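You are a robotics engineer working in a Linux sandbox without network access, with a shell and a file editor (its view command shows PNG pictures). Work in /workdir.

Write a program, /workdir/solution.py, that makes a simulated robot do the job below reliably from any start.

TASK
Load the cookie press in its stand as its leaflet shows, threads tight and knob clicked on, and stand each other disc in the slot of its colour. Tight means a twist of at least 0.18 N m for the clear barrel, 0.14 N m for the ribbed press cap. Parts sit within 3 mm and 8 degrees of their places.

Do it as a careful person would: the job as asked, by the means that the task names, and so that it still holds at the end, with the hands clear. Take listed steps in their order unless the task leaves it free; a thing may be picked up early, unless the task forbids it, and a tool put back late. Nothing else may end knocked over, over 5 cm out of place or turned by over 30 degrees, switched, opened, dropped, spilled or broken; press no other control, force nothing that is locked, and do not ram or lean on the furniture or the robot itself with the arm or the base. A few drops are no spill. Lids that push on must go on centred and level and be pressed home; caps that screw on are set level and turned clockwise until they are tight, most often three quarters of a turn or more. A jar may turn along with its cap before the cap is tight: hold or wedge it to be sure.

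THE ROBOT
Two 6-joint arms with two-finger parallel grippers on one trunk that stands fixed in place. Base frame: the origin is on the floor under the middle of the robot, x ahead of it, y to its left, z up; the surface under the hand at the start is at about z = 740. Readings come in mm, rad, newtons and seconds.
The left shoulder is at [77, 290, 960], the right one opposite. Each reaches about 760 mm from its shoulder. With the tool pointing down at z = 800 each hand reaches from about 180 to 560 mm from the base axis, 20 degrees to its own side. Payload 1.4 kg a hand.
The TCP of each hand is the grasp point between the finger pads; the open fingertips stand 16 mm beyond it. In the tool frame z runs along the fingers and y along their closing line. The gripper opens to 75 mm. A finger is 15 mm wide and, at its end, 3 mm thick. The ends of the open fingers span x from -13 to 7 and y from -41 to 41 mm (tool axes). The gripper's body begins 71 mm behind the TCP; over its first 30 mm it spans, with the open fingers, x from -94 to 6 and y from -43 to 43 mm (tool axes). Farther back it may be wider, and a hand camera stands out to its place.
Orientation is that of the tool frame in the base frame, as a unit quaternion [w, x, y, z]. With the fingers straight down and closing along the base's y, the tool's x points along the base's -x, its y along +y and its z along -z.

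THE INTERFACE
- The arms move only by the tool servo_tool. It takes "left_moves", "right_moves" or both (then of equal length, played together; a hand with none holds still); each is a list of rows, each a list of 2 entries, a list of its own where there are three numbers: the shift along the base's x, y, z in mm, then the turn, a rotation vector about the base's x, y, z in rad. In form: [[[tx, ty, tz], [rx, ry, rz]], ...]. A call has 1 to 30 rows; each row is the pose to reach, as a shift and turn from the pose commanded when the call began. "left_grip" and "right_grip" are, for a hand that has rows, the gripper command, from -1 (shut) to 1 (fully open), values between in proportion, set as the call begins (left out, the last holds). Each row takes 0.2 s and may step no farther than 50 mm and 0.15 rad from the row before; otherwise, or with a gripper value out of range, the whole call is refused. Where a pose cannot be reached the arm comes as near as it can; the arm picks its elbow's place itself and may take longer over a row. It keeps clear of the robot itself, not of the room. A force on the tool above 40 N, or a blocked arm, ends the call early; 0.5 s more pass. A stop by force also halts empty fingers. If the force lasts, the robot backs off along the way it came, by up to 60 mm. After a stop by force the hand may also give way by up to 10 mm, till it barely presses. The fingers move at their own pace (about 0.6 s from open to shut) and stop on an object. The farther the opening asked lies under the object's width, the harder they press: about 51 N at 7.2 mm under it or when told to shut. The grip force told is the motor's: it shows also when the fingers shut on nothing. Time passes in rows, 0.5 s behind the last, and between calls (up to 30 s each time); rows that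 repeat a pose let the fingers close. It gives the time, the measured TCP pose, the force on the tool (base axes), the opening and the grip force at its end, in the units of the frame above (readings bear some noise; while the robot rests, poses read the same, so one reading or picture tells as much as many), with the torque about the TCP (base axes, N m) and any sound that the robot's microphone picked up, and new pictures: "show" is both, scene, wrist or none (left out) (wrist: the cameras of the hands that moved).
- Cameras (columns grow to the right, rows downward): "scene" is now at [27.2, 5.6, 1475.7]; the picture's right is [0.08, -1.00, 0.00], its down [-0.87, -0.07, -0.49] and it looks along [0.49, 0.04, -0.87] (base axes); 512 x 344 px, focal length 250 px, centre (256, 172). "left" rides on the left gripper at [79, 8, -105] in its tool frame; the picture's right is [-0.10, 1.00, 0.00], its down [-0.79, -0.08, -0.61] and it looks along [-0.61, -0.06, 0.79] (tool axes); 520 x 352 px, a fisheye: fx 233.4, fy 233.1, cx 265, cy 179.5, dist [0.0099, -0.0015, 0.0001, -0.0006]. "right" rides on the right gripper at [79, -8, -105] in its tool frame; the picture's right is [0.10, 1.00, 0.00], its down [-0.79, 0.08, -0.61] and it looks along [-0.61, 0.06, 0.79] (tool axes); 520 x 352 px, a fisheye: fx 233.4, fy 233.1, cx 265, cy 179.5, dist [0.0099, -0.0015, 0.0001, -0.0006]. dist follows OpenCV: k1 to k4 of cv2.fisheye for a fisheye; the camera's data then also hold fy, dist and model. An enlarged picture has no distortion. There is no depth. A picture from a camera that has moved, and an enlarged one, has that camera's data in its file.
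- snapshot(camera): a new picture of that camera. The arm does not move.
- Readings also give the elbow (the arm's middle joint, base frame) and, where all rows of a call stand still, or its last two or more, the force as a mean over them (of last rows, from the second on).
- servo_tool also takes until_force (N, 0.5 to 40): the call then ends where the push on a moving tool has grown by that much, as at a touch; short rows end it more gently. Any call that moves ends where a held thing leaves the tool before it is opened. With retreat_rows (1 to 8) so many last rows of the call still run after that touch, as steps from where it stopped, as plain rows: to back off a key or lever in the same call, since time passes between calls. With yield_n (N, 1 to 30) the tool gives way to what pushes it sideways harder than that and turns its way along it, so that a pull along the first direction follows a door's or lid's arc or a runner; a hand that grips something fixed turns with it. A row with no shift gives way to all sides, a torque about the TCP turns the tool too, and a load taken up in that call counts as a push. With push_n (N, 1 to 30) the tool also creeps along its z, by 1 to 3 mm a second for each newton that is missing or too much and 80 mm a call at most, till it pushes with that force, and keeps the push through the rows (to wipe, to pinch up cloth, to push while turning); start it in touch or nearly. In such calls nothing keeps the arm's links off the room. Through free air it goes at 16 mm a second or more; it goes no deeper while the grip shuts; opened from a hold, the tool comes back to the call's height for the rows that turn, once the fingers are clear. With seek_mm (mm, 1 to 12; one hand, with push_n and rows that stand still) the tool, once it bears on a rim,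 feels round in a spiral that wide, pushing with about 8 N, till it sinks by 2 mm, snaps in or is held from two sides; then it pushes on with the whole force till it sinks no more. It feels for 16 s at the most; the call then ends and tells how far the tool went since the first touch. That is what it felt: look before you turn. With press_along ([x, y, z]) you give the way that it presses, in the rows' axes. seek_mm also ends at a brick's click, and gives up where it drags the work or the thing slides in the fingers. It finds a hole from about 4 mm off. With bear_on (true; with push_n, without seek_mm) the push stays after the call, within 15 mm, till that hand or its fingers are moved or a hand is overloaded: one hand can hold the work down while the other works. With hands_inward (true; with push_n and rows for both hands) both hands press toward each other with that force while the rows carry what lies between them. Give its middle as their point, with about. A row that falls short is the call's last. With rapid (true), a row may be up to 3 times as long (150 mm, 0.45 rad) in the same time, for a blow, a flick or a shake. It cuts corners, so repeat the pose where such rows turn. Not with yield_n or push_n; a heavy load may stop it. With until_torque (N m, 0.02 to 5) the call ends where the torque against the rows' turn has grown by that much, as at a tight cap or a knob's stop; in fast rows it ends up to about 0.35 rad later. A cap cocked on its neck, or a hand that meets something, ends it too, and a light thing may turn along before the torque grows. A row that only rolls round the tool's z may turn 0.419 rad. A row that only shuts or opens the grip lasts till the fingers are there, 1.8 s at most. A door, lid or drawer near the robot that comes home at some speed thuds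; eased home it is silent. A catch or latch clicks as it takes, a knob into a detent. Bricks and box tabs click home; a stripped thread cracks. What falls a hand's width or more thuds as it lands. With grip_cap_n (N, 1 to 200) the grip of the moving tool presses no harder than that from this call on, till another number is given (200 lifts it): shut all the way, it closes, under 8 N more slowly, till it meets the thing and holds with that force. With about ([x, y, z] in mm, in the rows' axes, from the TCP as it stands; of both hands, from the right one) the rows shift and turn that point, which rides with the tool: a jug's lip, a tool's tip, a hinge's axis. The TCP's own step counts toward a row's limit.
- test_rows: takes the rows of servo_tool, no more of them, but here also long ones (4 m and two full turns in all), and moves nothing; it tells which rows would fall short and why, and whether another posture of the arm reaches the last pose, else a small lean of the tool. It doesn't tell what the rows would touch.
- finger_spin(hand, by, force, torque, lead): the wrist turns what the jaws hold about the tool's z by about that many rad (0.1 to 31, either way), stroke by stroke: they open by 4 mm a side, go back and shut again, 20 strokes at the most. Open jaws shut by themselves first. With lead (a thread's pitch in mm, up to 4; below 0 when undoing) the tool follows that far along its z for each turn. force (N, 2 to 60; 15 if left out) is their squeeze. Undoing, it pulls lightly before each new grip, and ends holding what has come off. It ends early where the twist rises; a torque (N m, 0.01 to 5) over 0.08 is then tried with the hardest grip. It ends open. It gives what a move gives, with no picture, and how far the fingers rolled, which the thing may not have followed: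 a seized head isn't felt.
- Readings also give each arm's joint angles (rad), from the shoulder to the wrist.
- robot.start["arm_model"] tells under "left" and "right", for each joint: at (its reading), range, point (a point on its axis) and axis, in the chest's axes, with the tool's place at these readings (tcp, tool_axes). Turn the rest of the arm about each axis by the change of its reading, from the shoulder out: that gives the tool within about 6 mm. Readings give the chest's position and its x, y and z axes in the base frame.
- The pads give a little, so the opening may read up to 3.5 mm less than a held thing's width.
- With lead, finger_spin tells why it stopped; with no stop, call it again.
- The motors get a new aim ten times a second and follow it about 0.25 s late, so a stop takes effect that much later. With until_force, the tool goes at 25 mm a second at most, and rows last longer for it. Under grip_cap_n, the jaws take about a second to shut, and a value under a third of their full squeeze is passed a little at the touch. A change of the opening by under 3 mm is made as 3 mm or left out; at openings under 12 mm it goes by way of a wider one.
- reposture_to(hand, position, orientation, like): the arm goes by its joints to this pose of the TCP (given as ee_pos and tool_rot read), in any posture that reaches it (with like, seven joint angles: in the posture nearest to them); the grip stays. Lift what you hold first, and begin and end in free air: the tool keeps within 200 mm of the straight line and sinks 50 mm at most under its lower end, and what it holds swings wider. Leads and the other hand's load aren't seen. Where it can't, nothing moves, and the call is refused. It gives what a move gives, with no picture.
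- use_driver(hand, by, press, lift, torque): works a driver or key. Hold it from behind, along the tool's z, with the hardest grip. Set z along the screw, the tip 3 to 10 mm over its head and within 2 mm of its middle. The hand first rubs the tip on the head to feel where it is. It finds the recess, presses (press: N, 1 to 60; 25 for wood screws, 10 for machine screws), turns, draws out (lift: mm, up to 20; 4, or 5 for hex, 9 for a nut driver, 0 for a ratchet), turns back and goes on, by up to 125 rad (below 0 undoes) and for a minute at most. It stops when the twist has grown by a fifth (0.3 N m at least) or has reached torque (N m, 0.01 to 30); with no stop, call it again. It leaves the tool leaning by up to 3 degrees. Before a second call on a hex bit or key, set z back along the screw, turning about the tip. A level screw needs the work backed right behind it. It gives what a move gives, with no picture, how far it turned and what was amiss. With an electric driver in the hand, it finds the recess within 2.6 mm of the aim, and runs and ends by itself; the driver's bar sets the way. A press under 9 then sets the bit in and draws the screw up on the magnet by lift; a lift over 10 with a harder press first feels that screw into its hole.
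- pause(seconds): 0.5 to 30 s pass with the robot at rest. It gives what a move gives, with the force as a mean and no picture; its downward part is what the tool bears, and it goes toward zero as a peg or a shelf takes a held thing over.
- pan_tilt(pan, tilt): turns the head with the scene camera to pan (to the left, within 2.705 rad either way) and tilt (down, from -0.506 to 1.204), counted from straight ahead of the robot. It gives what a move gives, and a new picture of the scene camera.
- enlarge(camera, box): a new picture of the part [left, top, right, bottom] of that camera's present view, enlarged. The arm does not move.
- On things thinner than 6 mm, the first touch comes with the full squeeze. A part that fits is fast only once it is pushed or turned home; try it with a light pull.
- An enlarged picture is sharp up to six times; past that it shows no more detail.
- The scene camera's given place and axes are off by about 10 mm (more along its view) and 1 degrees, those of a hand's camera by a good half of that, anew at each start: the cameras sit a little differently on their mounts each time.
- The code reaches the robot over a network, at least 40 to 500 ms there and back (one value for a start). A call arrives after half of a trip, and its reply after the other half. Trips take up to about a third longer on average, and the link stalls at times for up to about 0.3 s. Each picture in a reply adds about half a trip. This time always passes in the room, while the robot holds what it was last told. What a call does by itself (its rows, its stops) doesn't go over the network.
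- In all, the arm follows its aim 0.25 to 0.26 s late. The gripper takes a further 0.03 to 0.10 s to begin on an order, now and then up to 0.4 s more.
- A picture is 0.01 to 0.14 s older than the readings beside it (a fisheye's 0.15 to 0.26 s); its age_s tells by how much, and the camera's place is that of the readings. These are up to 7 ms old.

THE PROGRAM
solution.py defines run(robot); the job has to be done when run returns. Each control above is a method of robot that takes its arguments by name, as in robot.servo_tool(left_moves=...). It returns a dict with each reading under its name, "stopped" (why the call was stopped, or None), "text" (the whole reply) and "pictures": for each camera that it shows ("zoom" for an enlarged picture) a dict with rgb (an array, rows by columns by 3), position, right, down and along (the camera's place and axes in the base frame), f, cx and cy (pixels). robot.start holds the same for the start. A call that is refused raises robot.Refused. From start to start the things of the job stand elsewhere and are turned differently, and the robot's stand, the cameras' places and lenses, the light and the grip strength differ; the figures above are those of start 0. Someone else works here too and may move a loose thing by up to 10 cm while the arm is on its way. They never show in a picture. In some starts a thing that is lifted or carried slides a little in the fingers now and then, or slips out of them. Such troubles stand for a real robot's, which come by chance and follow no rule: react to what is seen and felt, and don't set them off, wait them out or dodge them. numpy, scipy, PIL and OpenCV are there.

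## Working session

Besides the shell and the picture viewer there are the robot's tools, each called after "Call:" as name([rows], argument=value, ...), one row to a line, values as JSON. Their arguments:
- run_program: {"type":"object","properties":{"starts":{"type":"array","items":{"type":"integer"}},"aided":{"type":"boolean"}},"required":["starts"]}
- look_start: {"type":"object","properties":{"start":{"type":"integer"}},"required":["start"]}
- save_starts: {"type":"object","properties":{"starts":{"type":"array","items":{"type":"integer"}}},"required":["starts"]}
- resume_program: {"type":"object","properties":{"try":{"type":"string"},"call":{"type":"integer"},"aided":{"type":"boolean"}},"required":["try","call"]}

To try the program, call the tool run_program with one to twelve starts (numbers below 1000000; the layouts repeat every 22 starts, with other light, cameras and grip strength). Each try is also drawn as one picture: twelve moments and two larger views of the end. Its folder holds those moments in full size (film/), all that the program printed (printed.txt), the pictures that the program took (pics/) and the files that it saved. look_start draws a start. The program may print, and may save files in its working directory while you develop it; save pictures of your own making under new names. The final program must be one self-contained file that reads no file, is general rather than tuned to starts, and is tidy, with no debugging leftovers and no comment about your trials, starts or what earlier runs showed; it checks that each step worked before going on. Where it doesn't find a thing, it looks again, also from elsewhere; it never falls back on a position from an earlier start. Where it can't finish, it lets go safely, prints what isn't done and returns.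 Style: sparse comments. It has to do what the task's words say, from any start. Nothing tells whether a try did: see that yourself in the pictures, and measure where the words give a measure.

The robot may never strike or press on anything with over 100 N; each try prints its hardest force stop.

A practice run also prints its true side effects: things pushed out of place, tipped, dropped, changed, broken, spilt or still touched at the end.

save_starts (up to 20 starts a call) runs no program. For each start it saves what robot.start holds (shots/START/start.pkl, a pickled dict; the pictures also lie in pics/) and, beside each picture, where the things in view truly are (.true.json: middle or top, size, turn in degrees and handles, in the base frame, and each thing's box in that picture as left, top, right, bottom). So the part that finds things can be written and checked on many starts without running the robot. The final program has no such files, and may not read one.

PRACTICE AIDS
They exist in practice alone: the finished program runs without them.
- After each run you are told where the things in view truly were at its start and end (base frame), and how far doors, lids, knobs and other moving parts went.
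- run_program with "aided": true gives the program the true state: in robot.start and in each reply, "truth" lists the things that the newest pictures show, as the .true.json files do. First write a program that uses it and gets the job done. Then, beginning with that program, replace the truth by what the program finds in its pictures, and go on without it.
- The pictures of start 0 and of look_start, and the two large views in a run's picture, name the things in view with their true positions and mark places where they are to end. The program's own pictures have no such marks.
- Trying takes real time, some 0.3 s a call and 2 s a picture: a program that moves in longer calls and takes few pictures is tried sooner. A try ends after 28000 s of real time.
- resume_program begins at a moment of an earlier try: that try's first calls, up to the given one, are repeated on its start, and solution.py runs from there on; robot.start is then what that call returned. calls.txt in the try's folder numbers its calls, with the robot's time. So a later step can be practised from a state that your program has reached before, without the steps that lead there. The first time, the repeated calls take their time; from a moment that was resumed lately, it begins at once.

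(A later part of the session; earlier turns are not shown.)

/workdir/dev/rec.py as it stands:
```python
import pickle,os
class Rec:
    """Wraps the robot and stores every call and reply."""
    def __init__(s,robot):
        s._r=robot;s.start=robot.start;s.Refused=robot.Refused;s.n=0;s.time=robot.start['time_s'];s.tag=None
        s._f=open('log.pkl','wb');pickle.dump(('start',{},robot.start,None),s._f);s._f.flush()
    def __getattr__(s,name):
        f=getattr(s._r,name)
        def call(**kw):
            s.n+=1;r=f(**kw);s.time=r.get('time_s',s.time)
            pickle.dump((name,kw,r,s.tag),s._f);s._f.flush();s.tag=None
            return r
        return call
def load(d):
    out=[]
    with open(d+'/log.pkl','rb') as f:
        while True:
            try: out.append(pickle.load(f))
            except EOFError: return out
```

Call:
run_program(starts=[134,135,136,137,138,139,140,141,142,143,144,145], aided=true)

```text
start 134: the program ran to its end; ended at 591 s after 235 calls; force stops 0; side effects: cp barrel on the floor; picture: runs/044_start134/film.png
truly, at the start (base frame, mm): slate press stand middle [457.0, -82.0, 755.0], turned -92.0 degrees; nozzle ring middle [632.0, -14.0, 750.0], turned 91.0 degrees; tree disc middle [419.0, 124.0, 759.0], turned -82.0 degrees; chilled dough log middle [478.0, -300.0, 765.0], turned 39.0 degrees; press piston middle [324.0, -203.0, 779.0], turned 142.0 degrees; star disc middle [573.0, -166.0, 769.0], turned -1.0 degrees; heart disc middle [574.0, -94.0, 769.0], turned -1.0 degrees; fish disc middle [573.0, -202.0, 769.0], turned -1.0 degrees; shell disc middle [574.0, -130.0, 769.0], turned -1.0 degrees; clear barrel middle [507.0, 128.0, 764.0], turned 61.0 degrees; ribbed press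 cap middle [559.0, -388.0, 748.0], turned -123.0 degrees; black palm knob middle [382.0, -283.0, 754.0], turned 31.0 degrees; dough coaster middle [425.0, -385.0, 742.0], turned 90.0 degrees; white disc holder middle [574.0, -148.0, 749.0], turned -91.0 degrees; disc rest middle [419.0, 124.0, 749.0], turned 98.0 degrees; purple lead middle [415.0, 370.0, 742.0]
truly, at the end (base frame, mm): slate press stand middle [458.0, -82.0, 755.0], turned -93.0 degrees; nozzle ring middle [462.0, 3.0, 772.0], turned 89.0 degrees; tree disc middle [461.0, 3.0, 770.0], turned -97.0 degrees; chilled dough log middle [478.0, -300.0, 765.0], turned 39.0 degrees; press piston middle [324.0, -203.0, 779.0], turned 142.0 degrees; star disc middle [573.0, -166.0, 769.0], turned -1.0 degrees; heart disc middle [574.0, -94.0, 769.0], turned -1.0 degrees; fish disc middle [573.0, -202.0, 769.0], turned -1.0 degrees; shell disc middle [574.0, -130.0, 769.0], turned -1.0 degrees; clear barrel middle [336.0, 6.0, 24.0], turned 50.0 degrees; ribbed press cap middle [559.0, -388.0, 748.0], turned -123.0 degrees; black palm knob middle [382.0, -283.0, 754.0], turned 31.0 degrees; blue lead middle [415.0, 486.0, 742.0]; dough coaster middle [425.0, -385.0, 742.0], turned 90.0 degrees; purple lead middle [415.0, 370.0, 742.0]
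the fingers missed the clear barrel

start 135: the program ran to its end; ended at 914 s after 469 calls; force stops 0; side effects: none; picture: runs/044_start135/film.png
truly, at the start (base frame, mm): slate press stand middle [459.0, 58.0, 755.0], turned -100.0 degrees; nozzle ring middle [291.0, 251.0, 750.0], turned -148.0 degrees; tree disc middle [394.0, 386.0, 759.0], turned -117.0 degrees; chilled dough log middle [488.0, -206.0, 765.0], turned -76.0 degrees; press piston middle [335.0, 103.0, 779.0], turned 54.0 degrees; star disc middle [591.0, 43.0, 769.0], turned 0.0 degrees; heart disc middle [591.0, 115.0, 769.0], turned 0.0 degrees; fish disc middle [590.0, 7.0, 769.0], turned 0.0 degrees; shell disc middle [591.0, 79.0, 769.0], turned 0.0 degrees; clear barrel middle [518.0, 286.0, 764.0], turned 176.0 degrees; ribbed press cap middle [312.0, -11.0, 748.0], turned 163.0 degrees; black palm knob middle [380.0, -157.0, 754.0], turned 125.0 degrees; dough coaster middle [375.0, -235.0, 742.0], turned 90.0 degrees; disc rest middle [394.0, 386.0, 749.0], turned 63.0 degrees; white disc holder middle [591.0, 61.0, 749.0], turned -90.0 degrees; purple round plug middle [463.0, 494.0, 746.0], turned -90.0 degrees
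truly, at the end (base frame, mm): slate press stand middle [460.0, 58.0, 755.0], turned -100.0 degrees; nozzle ring middle [475.0, 141.0, 772.0], turned 138.0 degrees; tree disc middle [475.0, 141.0, 770.0], turned -100.0 degrees; chilled dough log middle [475.0, 140.0, 797.0], turned -69.0 degrees; press piston middle [475.0, 141.0, 861.0], turned 55.0 degrees; star disc middle [459.0, 53.0, 772.0], turned 169.0 degrees; heart disc middle [453.0, 18.0, 772.0], turned 170.0 degrees; fish disc middle [447.0, -17.0, 772.0], turned 170.0 degrees; shell disc middle [439.0, -50.0, 772.0], turned 170.0 degrees; clear barrel middle [475.0, 141.0, 819.0], turned 48.0 degrees; ribbed press cap middle [475.0, 141.0, 864.0], turned -105.0 degrees; black palm knob middle [475.0, 141.0, 902.0], turned 158.0 degrees; purple lead middle [365.0, 520.0, 742.0]; disc rest middle [394.0, 386.0, 749.0], turned 63.0 degrees; blue lead middle [365.0, 636.0, 742.0]; dough coaster middle [375.0, -235.0, 742.0], turned 90.0 degrees

start 136: the program ran to its end; ended at 1004 s after 506 calls; force stops 0; side effects: none; picture: runs/044_start136/film.png
truly, at the start (base frame, mm): slate press stand middle [428.0, 141.0, 755.0], turned -96.0 degrees; nozzle ring middle [547.0, 339.0, 750.0], turned -162.0 degrees; tree disc middle [298.0, 457.0, 759.0], turned -105.0 degrees; chilled dough log middle [591.0, -206.0, 765.0], turned 87.0 degrees; press piston middle [492.0, -167.0, 779.0], turned -165.0 degrees; star disc middle [560.0, 125.0, 769.0], turned -6.0 degrees; heart disc middle [568.0, 196.0, 769.0], turned -6.0 degrees; fish disc middle [557.0, 89.0, 769.0], turned -6.0 degrees; shell disc middle [564.0, 160.0, 769.0], turned -6.0 degrees; clear barrel middle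 [423.0, 359.0, 764.0], turned -77.0 degrees; ribbed press cap middle [297.0, 101.0, 748.0], turned 68.0 degrees; black palm knob middle [407.0, -55.0, 754.0], turned -91.0 degrees; dough coaster middle [325.0, -185.0, 742.0], turned 90.0 degrees; disc rest middle [298.0, 457.0, 749.0], turned 75.0 degrees; white disc holder middle [562.0, 143.0, 749.0], turned -96.0 degrees; purple round plug middle [412.0, 544.0, 746.0], turned -90.0 degrees
truly, at the end (base frame, mm): slate press stand middle [428.0, 141.0, 755.0], turned -96.0 degrees; nozzle ring middle [438.0, 226.0, 772.0], turned -158.0 degrees; tree disc middle [438.0, 225.0, 770.0], turned -143.0 degrees; chilled dough log middle [439.0, 226.0, 797.0], turned 137.0 degrees; press piston middle [438.0, 226.0, 861.0], turned -129.0 degrees; star disc middle [427.0, 136.0, 772.0], turned -6.0 degrees; heart disc middle [423.0, 102.0, 772.0], turned 174.0 degrees; fish disc middle [419.0, 67.0, 772.0], turned 174.0 degrees; shell disc middle [416.0, 32.0, 772.0], turned 174.0 degrees; clear barrel middle [438.0, 226.0, 819.0], turned -124.0 degrees; ribbed press cap middle [438.0, 226.0, 864.0], turned 103.0 degrees; black palm knob middle [438.0, 226.0, 902.0], turned -52.0 degrees; disc rest middle [298.0, 458.0, 749.0], turned 75.0 degrees; purple lead middle [315.0, 570.0, 742.0]; blue lead middle [314.0, 686.0, 742.0]; purple round plug middle [412.0, 544.0, 746.0], turned -90.0 degrees

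start 137: the program ran to its end; ended at 204 s after 102 calls; force stops 0; side effects: none; picture: runs/044_start137/film.png
truly, at the start (base frame, mm): slate press stand middle [381.0, -48.0, 755.0], turned -91.0 degrees; nozzle ring middle [280.0, 126.0, 750.0], turned -89.0 degrees; tree disc middle [270.0, 215.0, 759.0], turned -114.0 degrees; chilled dough log middle [432.0, -299.0, 765.0], turned 83.0 degrees; press piston middle [253.0, -225.0, 779.0], turned -10.0 degrees; star disc middle [528.0, -96.0, 769.0], turned 12.0 degrees; heart disc middle [514.0, -26.0, 769.0], turned 12.0 degrees; fish disc middle [536.0, -132.0, 769.0], turned 12.0 degrees; shell disc middle [521.0, -61.0, 769.0], turned 12.0 degrees; clear barrel middle [553.0, 131.0, 764.0], turned -106.0 degrees; ribbed press cap middle [235.0, -43.0, 748.0], turned 53.0 degrees; black palm knob middle [252.0, -412.0, 754.0], turned 73.0 degrees; dough coaster middle [325.0, -385.0, 742.0], turned 90.0 degrees; disc rest middle [270.0, 215.0, 749.0], turned 66.0 degrees; white disc holder middle [525.0, -79.0, 749.0], turned -78.0 degrees; purple lead middle [315.0, 370.0, 742.0]
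truly, at the end (base frame, mm): slate press stand middle [381.0, -48.0, 755.0], turned -91.0 degrees; nozzle ring middle [382.0, 37.0, 772.0], turned -91.0 degrees; tree disc middle [375.0, 59.0, 784.0], turned -114.0 degrees; chilled dough log middle [432.0, -299.0, 765.0], turned 83.0 degrees; press piston middle [253.0, -225.0, 779.0], turned -10.0 degrees; star disc middle [528.0, -96.0, 769.0], turned 12.0 degrees; heart disc middle [514.0, -26.0, 769.0], turned 12.0 degrees; fish disc middle [536.0, -132.0, 769.0], turned 12.0 degrees; shell disc middle [521.0, -61.0, 769.0], turned 12.0 degrees; clear barrel middle [553.0, 131.0, 764.0], turned -106.0 degrees; ribbed press cap middle [235.0, -43.0, 748.0], turned 53.0 degrees; black palm knob middle [252.0, -412.0, 754.0], turned 73.0 degrees; blue lead middle [315.0, 486.0, 742.0]; purple lead middle [315.0, 370.0, 742.0]; dough coaster middle [325.0, -385.0, 742.0], turned 90.0 degrees; disc rest middle [270.0, 215.0, 749.0], turned 66.0 degrees
the tree disc is not where it was

start 138: the program ran to its end; ended at 766 s after 436 calls; force stops 0; side effects: none; picture: runs/044_start138/film.png
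truly, at the start (base frame, mm): slate press stand middle [448.0, -150.0, 755.0], turned -93.0 degrees; nozzle ring middle [324.0, -14.0, 750.0], turned 34.0 degrees; tree disc middle [350.0, 206.0, 759.0], turned -116.0 degrees; chilled dough log middle [320.0, -195.0, 765.0], turned -165.0 degrees; press piston middle [341.0, -303.0, 779.0], turned -100.0 degrees; star disc middle [581.0, -178.0, 769.0], turned 7.0 degrees; heart disc middle [572.0, -106.0, 769.0], turned 7.0 degrees; fish disc middle [586.0, -214.0, 769.0], turned 7.0 degrees; shell disc middle [577.0, -142.0, 769.0], turned 7.0 degrees; clear barrel middle [472.0, 122.0, 764.0], turned 169.0 degrees; ribbed press cap middle [477.0, -403.0, 748.0], turned -170.0 degrees; black palm knob middle [616.0, -412.0, 754.0], turned 51.0 degrees; disc rest middle [350.0, 206.0, 749.0], turned 64.0 degrees; dough coaster middle [375.0, -435.0, 742.0], turned 90.0 degrees; white disc holder middle [579.0, -160.0, 749.0], turned -83.0 degrees; purple lead middle [365.0, 320.0, 742.0]
truly, at the end (base frame, mm): slate press stand middle [448.0, -150.0, 755.0], turned -93.0 degrees; nozzle ring middle [453.0, -65.0, 772.0], turned -35.0 degrees; chilled dough log middle [453.0, -65.0, 797.0], turned 176.0 degrees; press piston middle [453.0, -65.0, 861.0], turned -71.0 degrees; star disc middle [447.0, -155.0, 772.0], turned -1.0 degrees; heart disc middle [447.0, -190.0, 772.0], turned 177.0 degrees; fish disc middle [445.0, -225.0, 772.0], turned 177.0 degrees; shell disc middle [442.0, -259.0, 772.0], turned -179.0 degrees; clear barrel middle [453.0, -65.0, 819.0], turned 29.0 degrees; ribbed press cap middle [453.0, -65.0, 864.0], turned -132.0 degrees; black palm knob middle [453.0, -65.0, 902.0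], turned 92.0 degrees; dough coaster middle [375.0, -435.0, 742.0], turned 90.0 degrees; blue lead middle [365.0, 436.0, 742.0]; purple lead middle [365.0, 320.0, 742.0]; blue flat plug middle [462.0, 462.0, 745.0], turned -90.0 degrees

start 139: the program ran to its end; ended at 983 s after 410 calls; force stops 0; side effects: none; picture: runs/044_start139/film.png
truly, at the start (base frame, mm): slate press stand middle [399.0, 39.0, 755.0], turned -87.0 degrees; nozzle ring middle [273.0, 59.0, 750.0], turned -146.0 degrees; tree disc middle [369.0, 247.0, 759.0], turned -127.0 degrees; chilled dough log middle [396.0, -309.0, 765.0], turned 180.0 degrees; press piston middle [238.0, -211.0, 779.0], turned 96.0 degrees; star disc middle [516.0, -30.0, 769.0], turned -7.0 degrees; heart disc middle [525.0, 41.0, 769.0], turned -7.0 degrees; shell disc middle [521.0, 6.0, 769.0], turned -7.0 degrees; clear barrel middle [572.0, 159.0, 764.0], turned 86.0 degrees; ribbed press cap middle [432.0, -159.0, 748.0], turned -163.0 degrees; black palm knob middle [349.0, -186.0, 754.0], turned 140.0 degrees; dough coaster middle [325.0, -285.0, 742.0], turned 90.0 degrees; disc rest middle [369.0, 247.0, 749.0], turned 53.0 degrees; white disc holder middle [519.0, -12.0, 749.0], turned -97.0 degrees; cookie press leaflet middle [706.0, 21.0, 873.0], turned -95.0 degrees; purple round plug middle [413.0, 444.0, 746.0], turned -90.0 degrees
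truly, at the end (base frame, mm): slate press stand middle [400.0, 39.0, 755.0], turned -87.0 degrees; nozzle ring middle [395.0, 124.0, 772.0], turned -148.0 degrees; chilled dough log middle [395.0, 123.0, 797.0], turned -128.0 degrees; press piston middle [395.0, 124.0, 861.0], turned 157.0 degrees; star disc middle [518.0, -30.0, 769.0], turned 173.0 degrees; heart disc middle [400.0, 34.0, 772.0], turned -177.0 degrees; shell disc middle [522.0, 6.0, 769.0], turned 173.0 degrees; clear barrel middle [395.0, 124.0, 819.0], turned -139.0 degrees; ribbed press cap middle [395.0, 124.0, 864.0], turned -132.0 degrees; black palm knob middle [412.0, -20.0, 776.0], turned 158.0 degrees; purple lead middle [315.0, 470.0, 742.0]; blue lead middle [315.0, 586.0, 742.0]; dough coaster middle [325.0, -285.0, 742.0], turned 90.0 degrees; purple round plug middle [413.0, 444.0, 746.0], turned -90.0 degrees; purple flat plug middle [412.0, 496.0, 745.0], turned -90.0 degrees; blue round plug middle [413.0, 560.0, 746.0], turned -90.0 degrees
the palm knob is not where it was

start 140: the program ran to its end; ended at 1489 s after 618 calls; force stops 0; side effects: none; picture: runs/044_start140/film.png
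truly, at the start (base frame, mm): slate press stand middle [402.0, -28.0, 755.0], turned 92.0 degrees; nozzle ring middle [505.0, 122.0, 750.0], turned -96.0 degrees; tree disc middle [288.0, 109.0, 759.0], turned -83.0 degrees; chilled dough log middle [416.0, -438.0, 765.0], turned -139.0 degrees; press piston middle [331.0, -212.0, 779.0], turned -116.0 degrees; star disc middle [523.0, -51.0, 769.0], turned 0.0 degrees; heart disc middle [523.0, 21.0, 769.0], turned 0.0 degrees; fish disc middle [523.0, -87.0, 769.0], turned 0.0 degrees; shell disc middle [523.0, -15.0, 769.0], turned 0.0 degrees; clear barrel middle [467.0, 206.0, 764.0], turned -156.0 degrees; ribbed press cap middle [288.0, -82.0, 748.0], turned -96.0 degrees; black palm knob middle [497.0, -326.0, 754.0], turned 33.0 degrees; disc rest middle [288.0, 109.0, 749.0], turned 97.0 degrees; white disc holder middle [523.0, -33.0, 749.0], turned -90.0 degrees; dough coaster middle [325.0, -385.0, 742.0], turned 90.0 degrees; purple lead middle [315.0, 370.0, 742.0]
truly, at the end (base frame, mm): slate press stand middle [402.0, -28.0, 755.0], turned 92.0 degrees; nozzle ring middle [405.0, -113.0, 772.0], turned -150.0 degrees; tree disc middle [404.0, -113.0, 770.0], turned -67.0 degrees; chilled dough log middle [405.0, -113.0, 797.0], turned -92.0 degrees; press piston middle [405.0, -113.0, 861.0], turned -116.0 degrees; star disc middle [401.0, -23.0, 772.0], turned 2.0 degrees; heart disc middle [400.0, 12.0, 772.0], turned -179.0 degrees; fish disc middle [399.0, 48.0, 772.0], turned -176.0 degrees; shell disc middle [398.0, 83.0, 772.0], turned -178.0 degrees; clear barrel middle [405.0, -113.0, 819.0], turned -173.0 degrees; ribbed press cap middle [405.0, -113.0, 864.0], turned -141.0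 degrees; black palm knob middle [405.0, -113.0, 902.0], turned 50.0 degrees; blue lead middle [315.0, 486.0, 742.0]; purple lead middle [315.0, 370.0, 742.0]; dough coaster middle [325.0, -385.0, 742.0], turned 90.0 degrees; blue round plug middle [413.0, 460.0, 746.0], turned -90.0 degrees

start 141: the program ran to its end; ended at 1155 s after 556 calls; force stops 0; side effects: none; picture: runs/044_start141/film.png
truly, at the start (base frame, mm): slate press stand middle [457.0, 56.0, 755.0], turned 53.0 degrees; nozzle ring middle [515.0, 260.0, 750.0], turned -94.0 degrees; tree disc middle [425.0, 320.0, 759.0], turned -90.0 degrees; chilled dough log middle [355.0, -310.0, 765.0], turned 148.0 degrees; press piston middle [467.0, -130.0, 779.0], turned -165.0 degrees; star disc middle [632.0, 40.0, 769.0], turned 3.0 degrees; heart disc middle [628.0, 112.0, 769.0], turned 3.0 degrees; fish disc middle [634.0, 4.0, 769.0], turned 3.0 degrees; shell disc middle [630.0, 76.0, 769.0], turned 3.0 degrees; clear barrel middle [338.0, 333.0, 764.0], turned 54.0 degrees; ribbed press cap middle [588.0, -275.0, 748.0], turned 38.0 degrees; black palm knob middle [634.0, -126.0, 754.0], turned -167.0 degrees; dough coaster middle [425.0, -285.0, 742.0], turned 90.0 degrees; disc rest middle [425.0, 320.0, 749.0], turned 90.0 degrees; white disc holder middle [631.0, 58.0, 749.0], turned -87.0 degrees; purple lead middle [415.0, 470.0, 742.0]
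truly, at the end (base frame, mm): slate press stand middle [457.0, 56.0, 755.0], turned 53.0 degrees; nozzle ring middle [406.0, -12.0, 772.0], turned -129.0 degrees; tree disc middle [407.0, -12.0, 770.0], turned -79.0 degrees; chilled dough log middle [407.0, -12.0, 797.0], turned -127.0 degrees; press piston middle [407.0, -12.0, 861.0], turned -158.0 degrees; star disc middle [461.0, 59.0, 772.0], turned 142.0 degrees; heart disc middle [481.0, 88.0, 772.0], turned 143.0 degrees; fish disc middle [502.0, 116.0, 772.0], turned 143.0 degrees; shell disc middle [525.0, 143.0, 772.0], turned 144.0 degrees; clear barrel middle [406.0, -12.0, 819.0], turned 71.0 degrees; ribbed press cap middle [406.0, -12.0, 864.0], turned 66.0 degrees; black palm knob middle [407.0, -12.0, 902.0], turned -145.0 degrees; purple lead middle [415.0, 470.0, 742.0]; blue lead middle [415.0, 586.0, 742.0]; disc rest middle [425.0, 320.0, 749.0], turned 90.0 degrees; dough coaster middle [425.0, -285.0, 742.0], turned 90.0 degrees

start 142: the program ran to its end; ended at 870 s after 442 calls; force stops 0; side effects: none; picture: runs/044_start142/film.png
truly, at the start (base frame, mm): slate press stand middle [410.0, 39.0, 755.0], turned -91.0 degrees; nozzle ring middle [304.0, 357.0, 750.0], turned -7.0 degrees; tree disc middle [407.0, 366.0, 759.0], turned -98.0 degrees; chilled dough log middle [588.0, -306.0, 765.0], turned 82.0 degrees; press piston middle [263.0, -206.0, 779.0], turned -161.0 degrees; star disc middle [534.0, 15.0, 769.0], turned 6.0 degrees; heart disc middle [526.0, 86.0, 769.0], turned 6.0 degrees; fish disc middle [538.0, -21.0, 769.0], turned 6.0 degrees; shell disc middle [530.0, 50.0, 769.0], turned 6.0 degrees; clear barrel middle [461.0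, 241.0, 764.0], turned 160.0 degrees; ribbed press cap middle [276.0, -37.0, 748.0], turned 133.0 degrees; black palm knob middle [441.0, -179.0, 754.0], turned 65.0 degrees; dough coaster middle [325.0, -285.0, 742.0], turned 90.0 degrees; white disc holder middle [532.0, 32.0, 749.0], turned -84.0 degrees; disc rest middle [407.0, 366.0, 749.0], turned 82.0 degrees; purple round plug middle [413.0, 444.0, 746.0], turned -90.0 degrees
truly, at the end (base frame, mm): slate press stand middle [410.0, 39.0, 755.0], turned -91.0 degrees; nozzle ring middle [412.0, 124.0, 772.0], turned -32.0 degrees; tree disc middle [411.0, 124.0, 770.0], turned -83.0 degrees; chilled dough log middle [412.0, 123.0, 797.0], turned 123.0 degrees; press piston middle [412.0, 124.0, 861.0], turned -118.0 degrees; star disc middle [411.0, 34.0, 772.0], turned 179.0 degrees; heart disc middle [408.0, -1.0, 772.0], turned 179.0 degrees; fish disc middle [410.0, -37.0, 772.0], turned 179.0 degrees; shell disc middle [409.0, -71.0, 772.0], turned 179.0 degrees; clear barrel middle [412.0, 124.0, 819.0], turned 62.0 degrees; ribbed press cap middle [412.0, 124.0, 864.0], turned 162.0 degrees; black palm knob middle [412.0, 124.0, 902.0], turned 94.0 degrees; purple lead middle [315.0, 470.0, 742.0]; blue lead middle [314.0, 586.0, 742.0]; dough coaster middle [325.0, -285.0, 742.0], turned 90.0 degrees; purple round plug middle [413.0, 444.0, 746.0], turned -90.0 degrees

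start 143: the program ran to its end; ended at 311 s after 181 calls; force stops 0; side effects: none; picture: runs/044_start143/film.png
truly, at the start (base frame, mm): slate press stand middle [400.0, -14.0, 755.0], turned -135.0 degrees; nozzle ring middle [571.0, 244.0, 750.0], turned 99.0 degrees; tree disc middle [389.0, 243.0, 759.0], turned -88.0 degrees; chilled dough log middle [306.0, -340.0, 765.0], turned 178.0 degrees; press piston middle [359.0, -190.0, 779.0], turned -35.0 degrees; star disc middle [593.0, -12.0, 769.0], turned -7.0 degrees; heart disc middle [602.0, 59.0, 769.0], turned -7.0 degrees; fish disc middle [588.0, -48.0, 769.0], turned -7.0 degrees; shell disc middle [597.0, 24.0, 769.0], turned -7.0 degrees; clear barrel middle [399.0, 350.0, 765.0], turned -4.0 degrees; ribbed press cap middle [460.0, -227.0, 748.0], turned -50.0 degrees; black palm knob middle [551.0, -262.0, 754.0], turned 33.0 degrees; disc rest middle [389.0, 243.0, 749.0], turned 92.0 degrees; dough coaster middle [375.0, -335.0, 742.0], turned 90.0 degrees; purple lead middle [365.0, 420.0, 742.0]; purple round plug middle [463.0, 394.0, 746.0], turned -90.0 degrees
truly, at the end (base frame, mm): slate press stand middle [400.0, -14.0, 755.0], turned -135.0 degrees; nozzle ring middle [461.0, 46.0, 772.0], turned 45.0 degrees; tree disc middle [461.0, 46.0, 770.0], turned -72.0 degrees; chilled dough log middle [306.0, -340.0, 765.0], turned 178.0 degrees; press piston middle [359.0, -190.0, 779.0], turned -35.0 degrees; star disc middle [324.0, -92.0, 772.0], turned 158.0 degrees; heart disc middle [398.0, -18.0, 772.0], turned 135.0 degrees; fish disc middle [589.0, -46.0, 769.0], turned 172.0 degrees; shell disc middle [348.0, -68.0, 772.0], turned 136.0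 degrees; clear barrel middle [399.0, 350.0, 765.0], turned -4.0 degrees; ribbed press cap middle [460.0, -227.0, 748.0], turned -50.0 degrees; black palm knob middle [551.0, -262.0, 754.0], turned 33.0 degrees; purple lead middle [365.0, 420.0, 742.0]; blue lead middle [365.0, 536.0, 742.0]; dough coaster middle [375.0, -335.0, 742.0], turned 90.0 degrees; purple flat plug middle [462.0, 446.0, 745.0], turned -90.0 degrees
no way to take the star disc to its place

start 144: the program ran to its end; ended at 445 s after 192 calls; force stops 0; side effects: cp barrel on the floor; picture: runs/044_start144/film.png
truly, at the start (base frame, mm): slate press stand middle [343.0, -40.0, 755.0], turned 97.0 degrees; nozzle ring middle [536.0, 163.0, 750.0], turned -5.0 degrees; tree disc middle [367.0, 222.0, 759.0], turned -109.0 degrees; chilled dough log middle [428.0, -226.0, 765.0], turned 101.0 degrees; press piston middle [587.0, -268.0, 779.0], turned -39.0 degrees; star disc middle [490.0, 11.0, 769.0], turned 12.0 degrees; heart disc middle [476.0, 82.0, 769.0], turned 12.0 degrees; shell disc middle [483.0, 47.0, 769.0], turned 12.0 degrees; clear barrel middle [604.0, 39.0, 764.0], turned 169.0 degrees; ribbed press cap middle [465.0, -147.0, 748.0], turned 63.0 degrees; black palm knob middle [305.0, -257.0, 754.0], turned -166.0 degrees; disc rest middle [367.0, 222.0, 749.0], turned 71.0 degrees; white disc holder middle [487.0, 29.0, 749.0], turned -78.0 degrees; purple lead middle [365.0, 370.0, 742.0]; purple round plug middle [463.0, 344.0, 746.0], turned -90.0 degrees; dough coaster middle [375.0, -385.0, 742.0], turned 90.0 degrees
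truly, at the end (base frame, mm): slate press stand middle [343.0, -40.0, 755.0], turned 97.0 degrees; nozzle ring middle [354.0, -125.0, 772.0], turned -23.0 degrees; tree disc middle [353.0, -125.0, 770.0], turned -147.0 degrees; chilled dough log middle [428.0, -226.0, 765.0], turned 101.0 degrees; press piston middle [587.0, -268.0, 779.0], turned -39.0 degrees; star disc middle [490.0, 11.0, 769.0], turned 12.0 degrees; heart disc middle [476.0, 82.0, 769.0], turned 12.0 degrees; fish disc middle [497.0, -24.0, 769.0], turned 12.0 degrees; shell disc middle [483.0, 47.0, 769.0], turned 12.0 degrees; ribbed press cap middle [465.0, -147.0, 748.0], turned 63.0 degrees; black palm knob middle [305.0, -257.0, 754.0], turned -166.0 degrees; blue lead middle [364.0, 486.0, 742.0]; purple lead middle [365.0, 370.0, 742.0]; dough coaster middle [375.0, -385.0, 742.0], turned 90.0 degrees; blue round plug middle [463.0, 460.0, 746.0], turned -90.0 degrees; blue flat plug middle [462.0, 512.0, 745.0], turned -90.0 degrees
the clear barrel is not where it was

start 145: the program ran to its end; ended at 735 s after 420 calls; force stops 0; side effects: none; picture: runs/044_start145/film.png
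truly, at the start (base frame, mm): slate press stand middle [421.0, -9.0, 755.0], turned -83.0 degrees; nozzle ring middle [285.0, 311.0, 750.0], turned -60.0 degrees; tree disc middle [274.0, 199.0, 759.0], turned -59.0 degrees; chilled dough log middle [466.0, -194.0, 765.0], turned -77.0 degrees; press piston middle [610.0, -347.0, 779.0], turned -67.0 degrees; star disc middle [548.0, -115.0, 769.0], turned 1.0 degrees; heart disc middle [546.0, -43.0, 769.0], turned 1.0 degrees; fish disc middle [549.0, -151.0, 769.0], turned 1.0 degrees; shell disc middle [547.0, -79.0, 769.0], turned 1.0 degrees; clear barrel middle [438.0, 252.0, 764.0], turned -16.0 degrees; ribbed press cap middle [267.0, -108.0, 748.0], turned 33.0 degrees; black palm knob middle [291.0, -193.0, 754.0], turned -16.0 degrees; disc rest middle [274.0, 199.0, 749.0], turned 121.0 degrees; dough coaster middle [325.0, -335.0, 742.0], turned 90.0 degrees; purple round plug middle [413.0, 394.0, 746.0], turned -90.0 degrees; purple lead middle [315.0, 420.0, 742.0]
truly, at the end (base frame, mm): slate press stand middle [422.0, -9.0, 755.0], turned -83.0 degrees; nozzle ring middle [411.0, 75.0, 772.0], turned -145.0 degrees; tree disc middle [410.0, 76.0, 770.0], turned 3.0 degrees; chilled dough log middle [412.0, 76.0, 797.0], turned -69.0 degrees; press piston middle [411.0, 75.0, 861.0], turned -17.0 degrees; star disc middle [423.0, -14.0, 772.0], turned 7.0 degrees; heart disc middle [426.0, -49.0, 772.0], turned -173.0 degrees; fish disc middle [430.0, -84.0, 772.0], turned -173.0 degrees; shell disc middle [434.0, -119.0, 772.0], turned -173.0 degrees; clear barrel middle [411.0, 75.0, 819.0], turned -110.0 degrees; ribbed press cap middle [411.0, 75.0, 864.0], turned 68.0 degrees;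 black palm knob middle [411.0, 75.0, 902.0], turned 6.0 degrees; purple lead middle [315.0, 420.0, 742.0]; blue lead middle [314.0, 536.0, 742.0]; dough coaster middle [325.0, -335.0, 742.0], turned 90.0 degrees; blue round plug middle [413.0, 510.0, 746.0], turned -90.0 degrees
```

```bash
cd /workdir && . dev/env; cat > dev/path.py <<'E'
import sys
from rec import load
log=load('/workdir/runs/'+sys.argv[1]);last=None
for i,(k,kw,r,t) in enumerate(log):
    if r.get('pictures'):
        tr=[([int(c) for c in x['centre']],x['tilt'],x['yaw']) for x in r.get('truth') or [] if sys.argv[2] in x['name']]
        if tr and tr!=last and i>=int(sys.argv[3]): print(i,round(r.get('time_s',0)),tr)
        last=tr or last
E
for s in 134 144; do grep -A200 INJECT runs/044_start$s/notes.txt | grep -v "stand sup\|leaning\|== save" | cut -c1-130 | head -24; n=$(grep INJECT runs/044_start$s/notes.txt | head -1| awk '{print $1-8}'); python3 dev/path.py 044_start$s barrel $n | head -20; done
```

```text
 89   141 INJECT drop clear barrel 0.97 [371.1, 63.4, 836.9]
 89   141 TROUBLE injected
 99   150 survey {'clear barrel': False, 'dough log': [478, -308, 765, 0], 'piston': [326, -208, 779, 0], 'press cap': [556, -397,
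120   228 clear barrel sup 0.13/11 [11.2 -5.6 0.0|-0.0 -0.0 2.1]
120   228 TROUBLE the clear barrel is not where it was
129   235 survey {'clear barrel': False, 'dough log': [478, -308, 765, 0], 'piston': [326, -208, 779, 0], 'press cap': [556, -397,
150   308 clear barrel sup 0.18/13 [-32.9 -81.9 -44.6|-25.3 -21.4 90.0]
150   308 TROUBLE the clear barrel is not where it was
159   316 survey {'clear barrel': False, 'dough log': [478, -308, 765, 0], 'piston': [326, -208, 779, 0], 'press cap': [556, -397,
177   355 TROUBLE no way to take the clear barrel to its place
186   423 survey {'clear barrel': False, 'dough log': [478, -308, 765, 0], 'piston': [326, -208, 779, 0], 'press cap': [556, -397,
211   496 TROUBLE the clear barrel is not in sight
220   531 survey {'clear barrel': [420, 2, 786, 90], 'dough log': [478, -308, 765, 0], 'piston': [326, -208, 779, 0], 'press cap':
222   550 clear barrel sup 0.40/32 [9.9 11.0 0.0|-0.0 0.0 -4.1]
224   550 ends 0 [0.1, 1.0, -0.0]
224   550 plan clear barrel left side -62 1.96 0.50 None [[-1.0, 567.5], [0.0, 220.0], [0.0, 764.0]]
227   572 clear barrel sup 0.37/31 [5.8 -3.0 0.0|0.0 -0.0 -0.4]
230   577 at grasp [0.0 0.7 -0.0|0.3 0.2 -0.1]
231   580 gripped 0.00 0.10 [3.6 -1.3 3.8|-0.2 -0.7 0.0]
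232   581 TROUBLE the fingers missed the clear barrel
232   581 CRASH Trouble('the fingers missed the clear barrel')
93 150 [([336, 6, 24], 90, 50.0)]
 31    62 INJECT drop nozzle ring 0.79 [353.8, -125.5, 846.8]
 31    62 TROUBLE injected
 34    65 seated nozzle ring sup 0.10/17 [0.3 -0.5 7.8|-1.1 0.1 -0.1]
 39    72 survey {'nozzle ring': [418, -95, 769, 30], 'tree disc': [375, 217, 760, 0], 'clear barrel': [612, 31, 764, 90], 'dough 
 41    80 nozzle ring sup 0.87/137 [3.3 2.4 -4.5|0.2 -0.3 0.2]
 41    80 plan nozzle ring right above 24 0.57 0.55 None None
 43    86 nozzle ring sup 0.87/137 [-0.5 -0.6 0.0|-0.1 0.2 -0.0]
 47    92 at grasp [-0.0 -0.1 -0.4|-0.4 -0.1 0.1]
 48    94 gripped 55.90 22.10 [0.8 0.6 -0.8|-0.2 -0.2 0.2]
 51    97 slid 0 18 119
 51    97 held nozzle ring sup 0.84/119 [1.1 0.2 1.8|0.0 0.0 -0.0]
 53   100 held nozzle ring sup 0.89/125 [-0.1 -0.0 0.1|0.0 0.1 0.0]
 54   101 poised [2.6 2.0 7.1|1.0 -1.5 -0.2]
 55   104 dipped [-0.3 -0.4 -6.1|0.1 -0.1 -0.2] [0.2, 0.1, 2.9]
 56   104 down [0.1 -0.2 1.5|-0.0 -0.1 -0.2] [-4.2, -2.2, 2.2] []
 57   106 pressed [-0.4 -0.3 1.3|-0.0 0.0 0.0] [-1.8, -0.4, 5.0] []
 61   109 seated nozzle ring sup 0.93/111 [0.5 -0.2 -0.8|-0.2 0.5 -0.1]
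 61   109 plan tree disc left above 24 0.40 0.89 None None
 64   118 tree disc sup 0.82/69 [4.4 -2.2 -1.0|-0.1 0.2 0.0]
 68   122 tree disc sup 0.85/68 [0.5 0.4 0.1|-0.0 0.0 0.0]
 69   123 at grasp [-0.3 -0.8 -0.0|0.1 -0.2 -0.1]
 70   125 gripped 46.20 12.80 [-0.4 -0.8 -0.0|0.1 -0.1 -0.1]
 73   129 held tree disc sup 0.76/48 [0.0 0.1 0.0|-0.1 0.1 0.0]
 75   131 held tree disc sup 0.79/50 [-0.0 0.1 0.2|0.1 0.0 0.0]
93 0 [([566, 206, 787], 90, -88.0)]
100 0 [([566, 206, 763], 90, -89.0)]
113 0 [([293, 120, 817], 47, 36.0)]
121 0 [([1707, 1380, 24], 90, 36.0)]
```

```bash
cd /workdir && ls && ls runs | tail -20 && for s in 137 139 143; do echo == $s; tail -25 runs/044_start$s/printed.txt | cut -c1-220; done
```

```text
dev
pics
runs
shots
solution.py
src
start0
042_start127
042_start128
042_start129
042_start130
042_start131
042_start132
042_start133
043_start126
044_start134
044_start135
044_start136
044_start137
044_start138
044_start139
044_start140
044_start141
044_start142
044_start143
044_start144
044_start145
== 137
the tree disc is not where it was
== 139
the palm knob is not where it was
== 143
no way to take the star disc to its place
```

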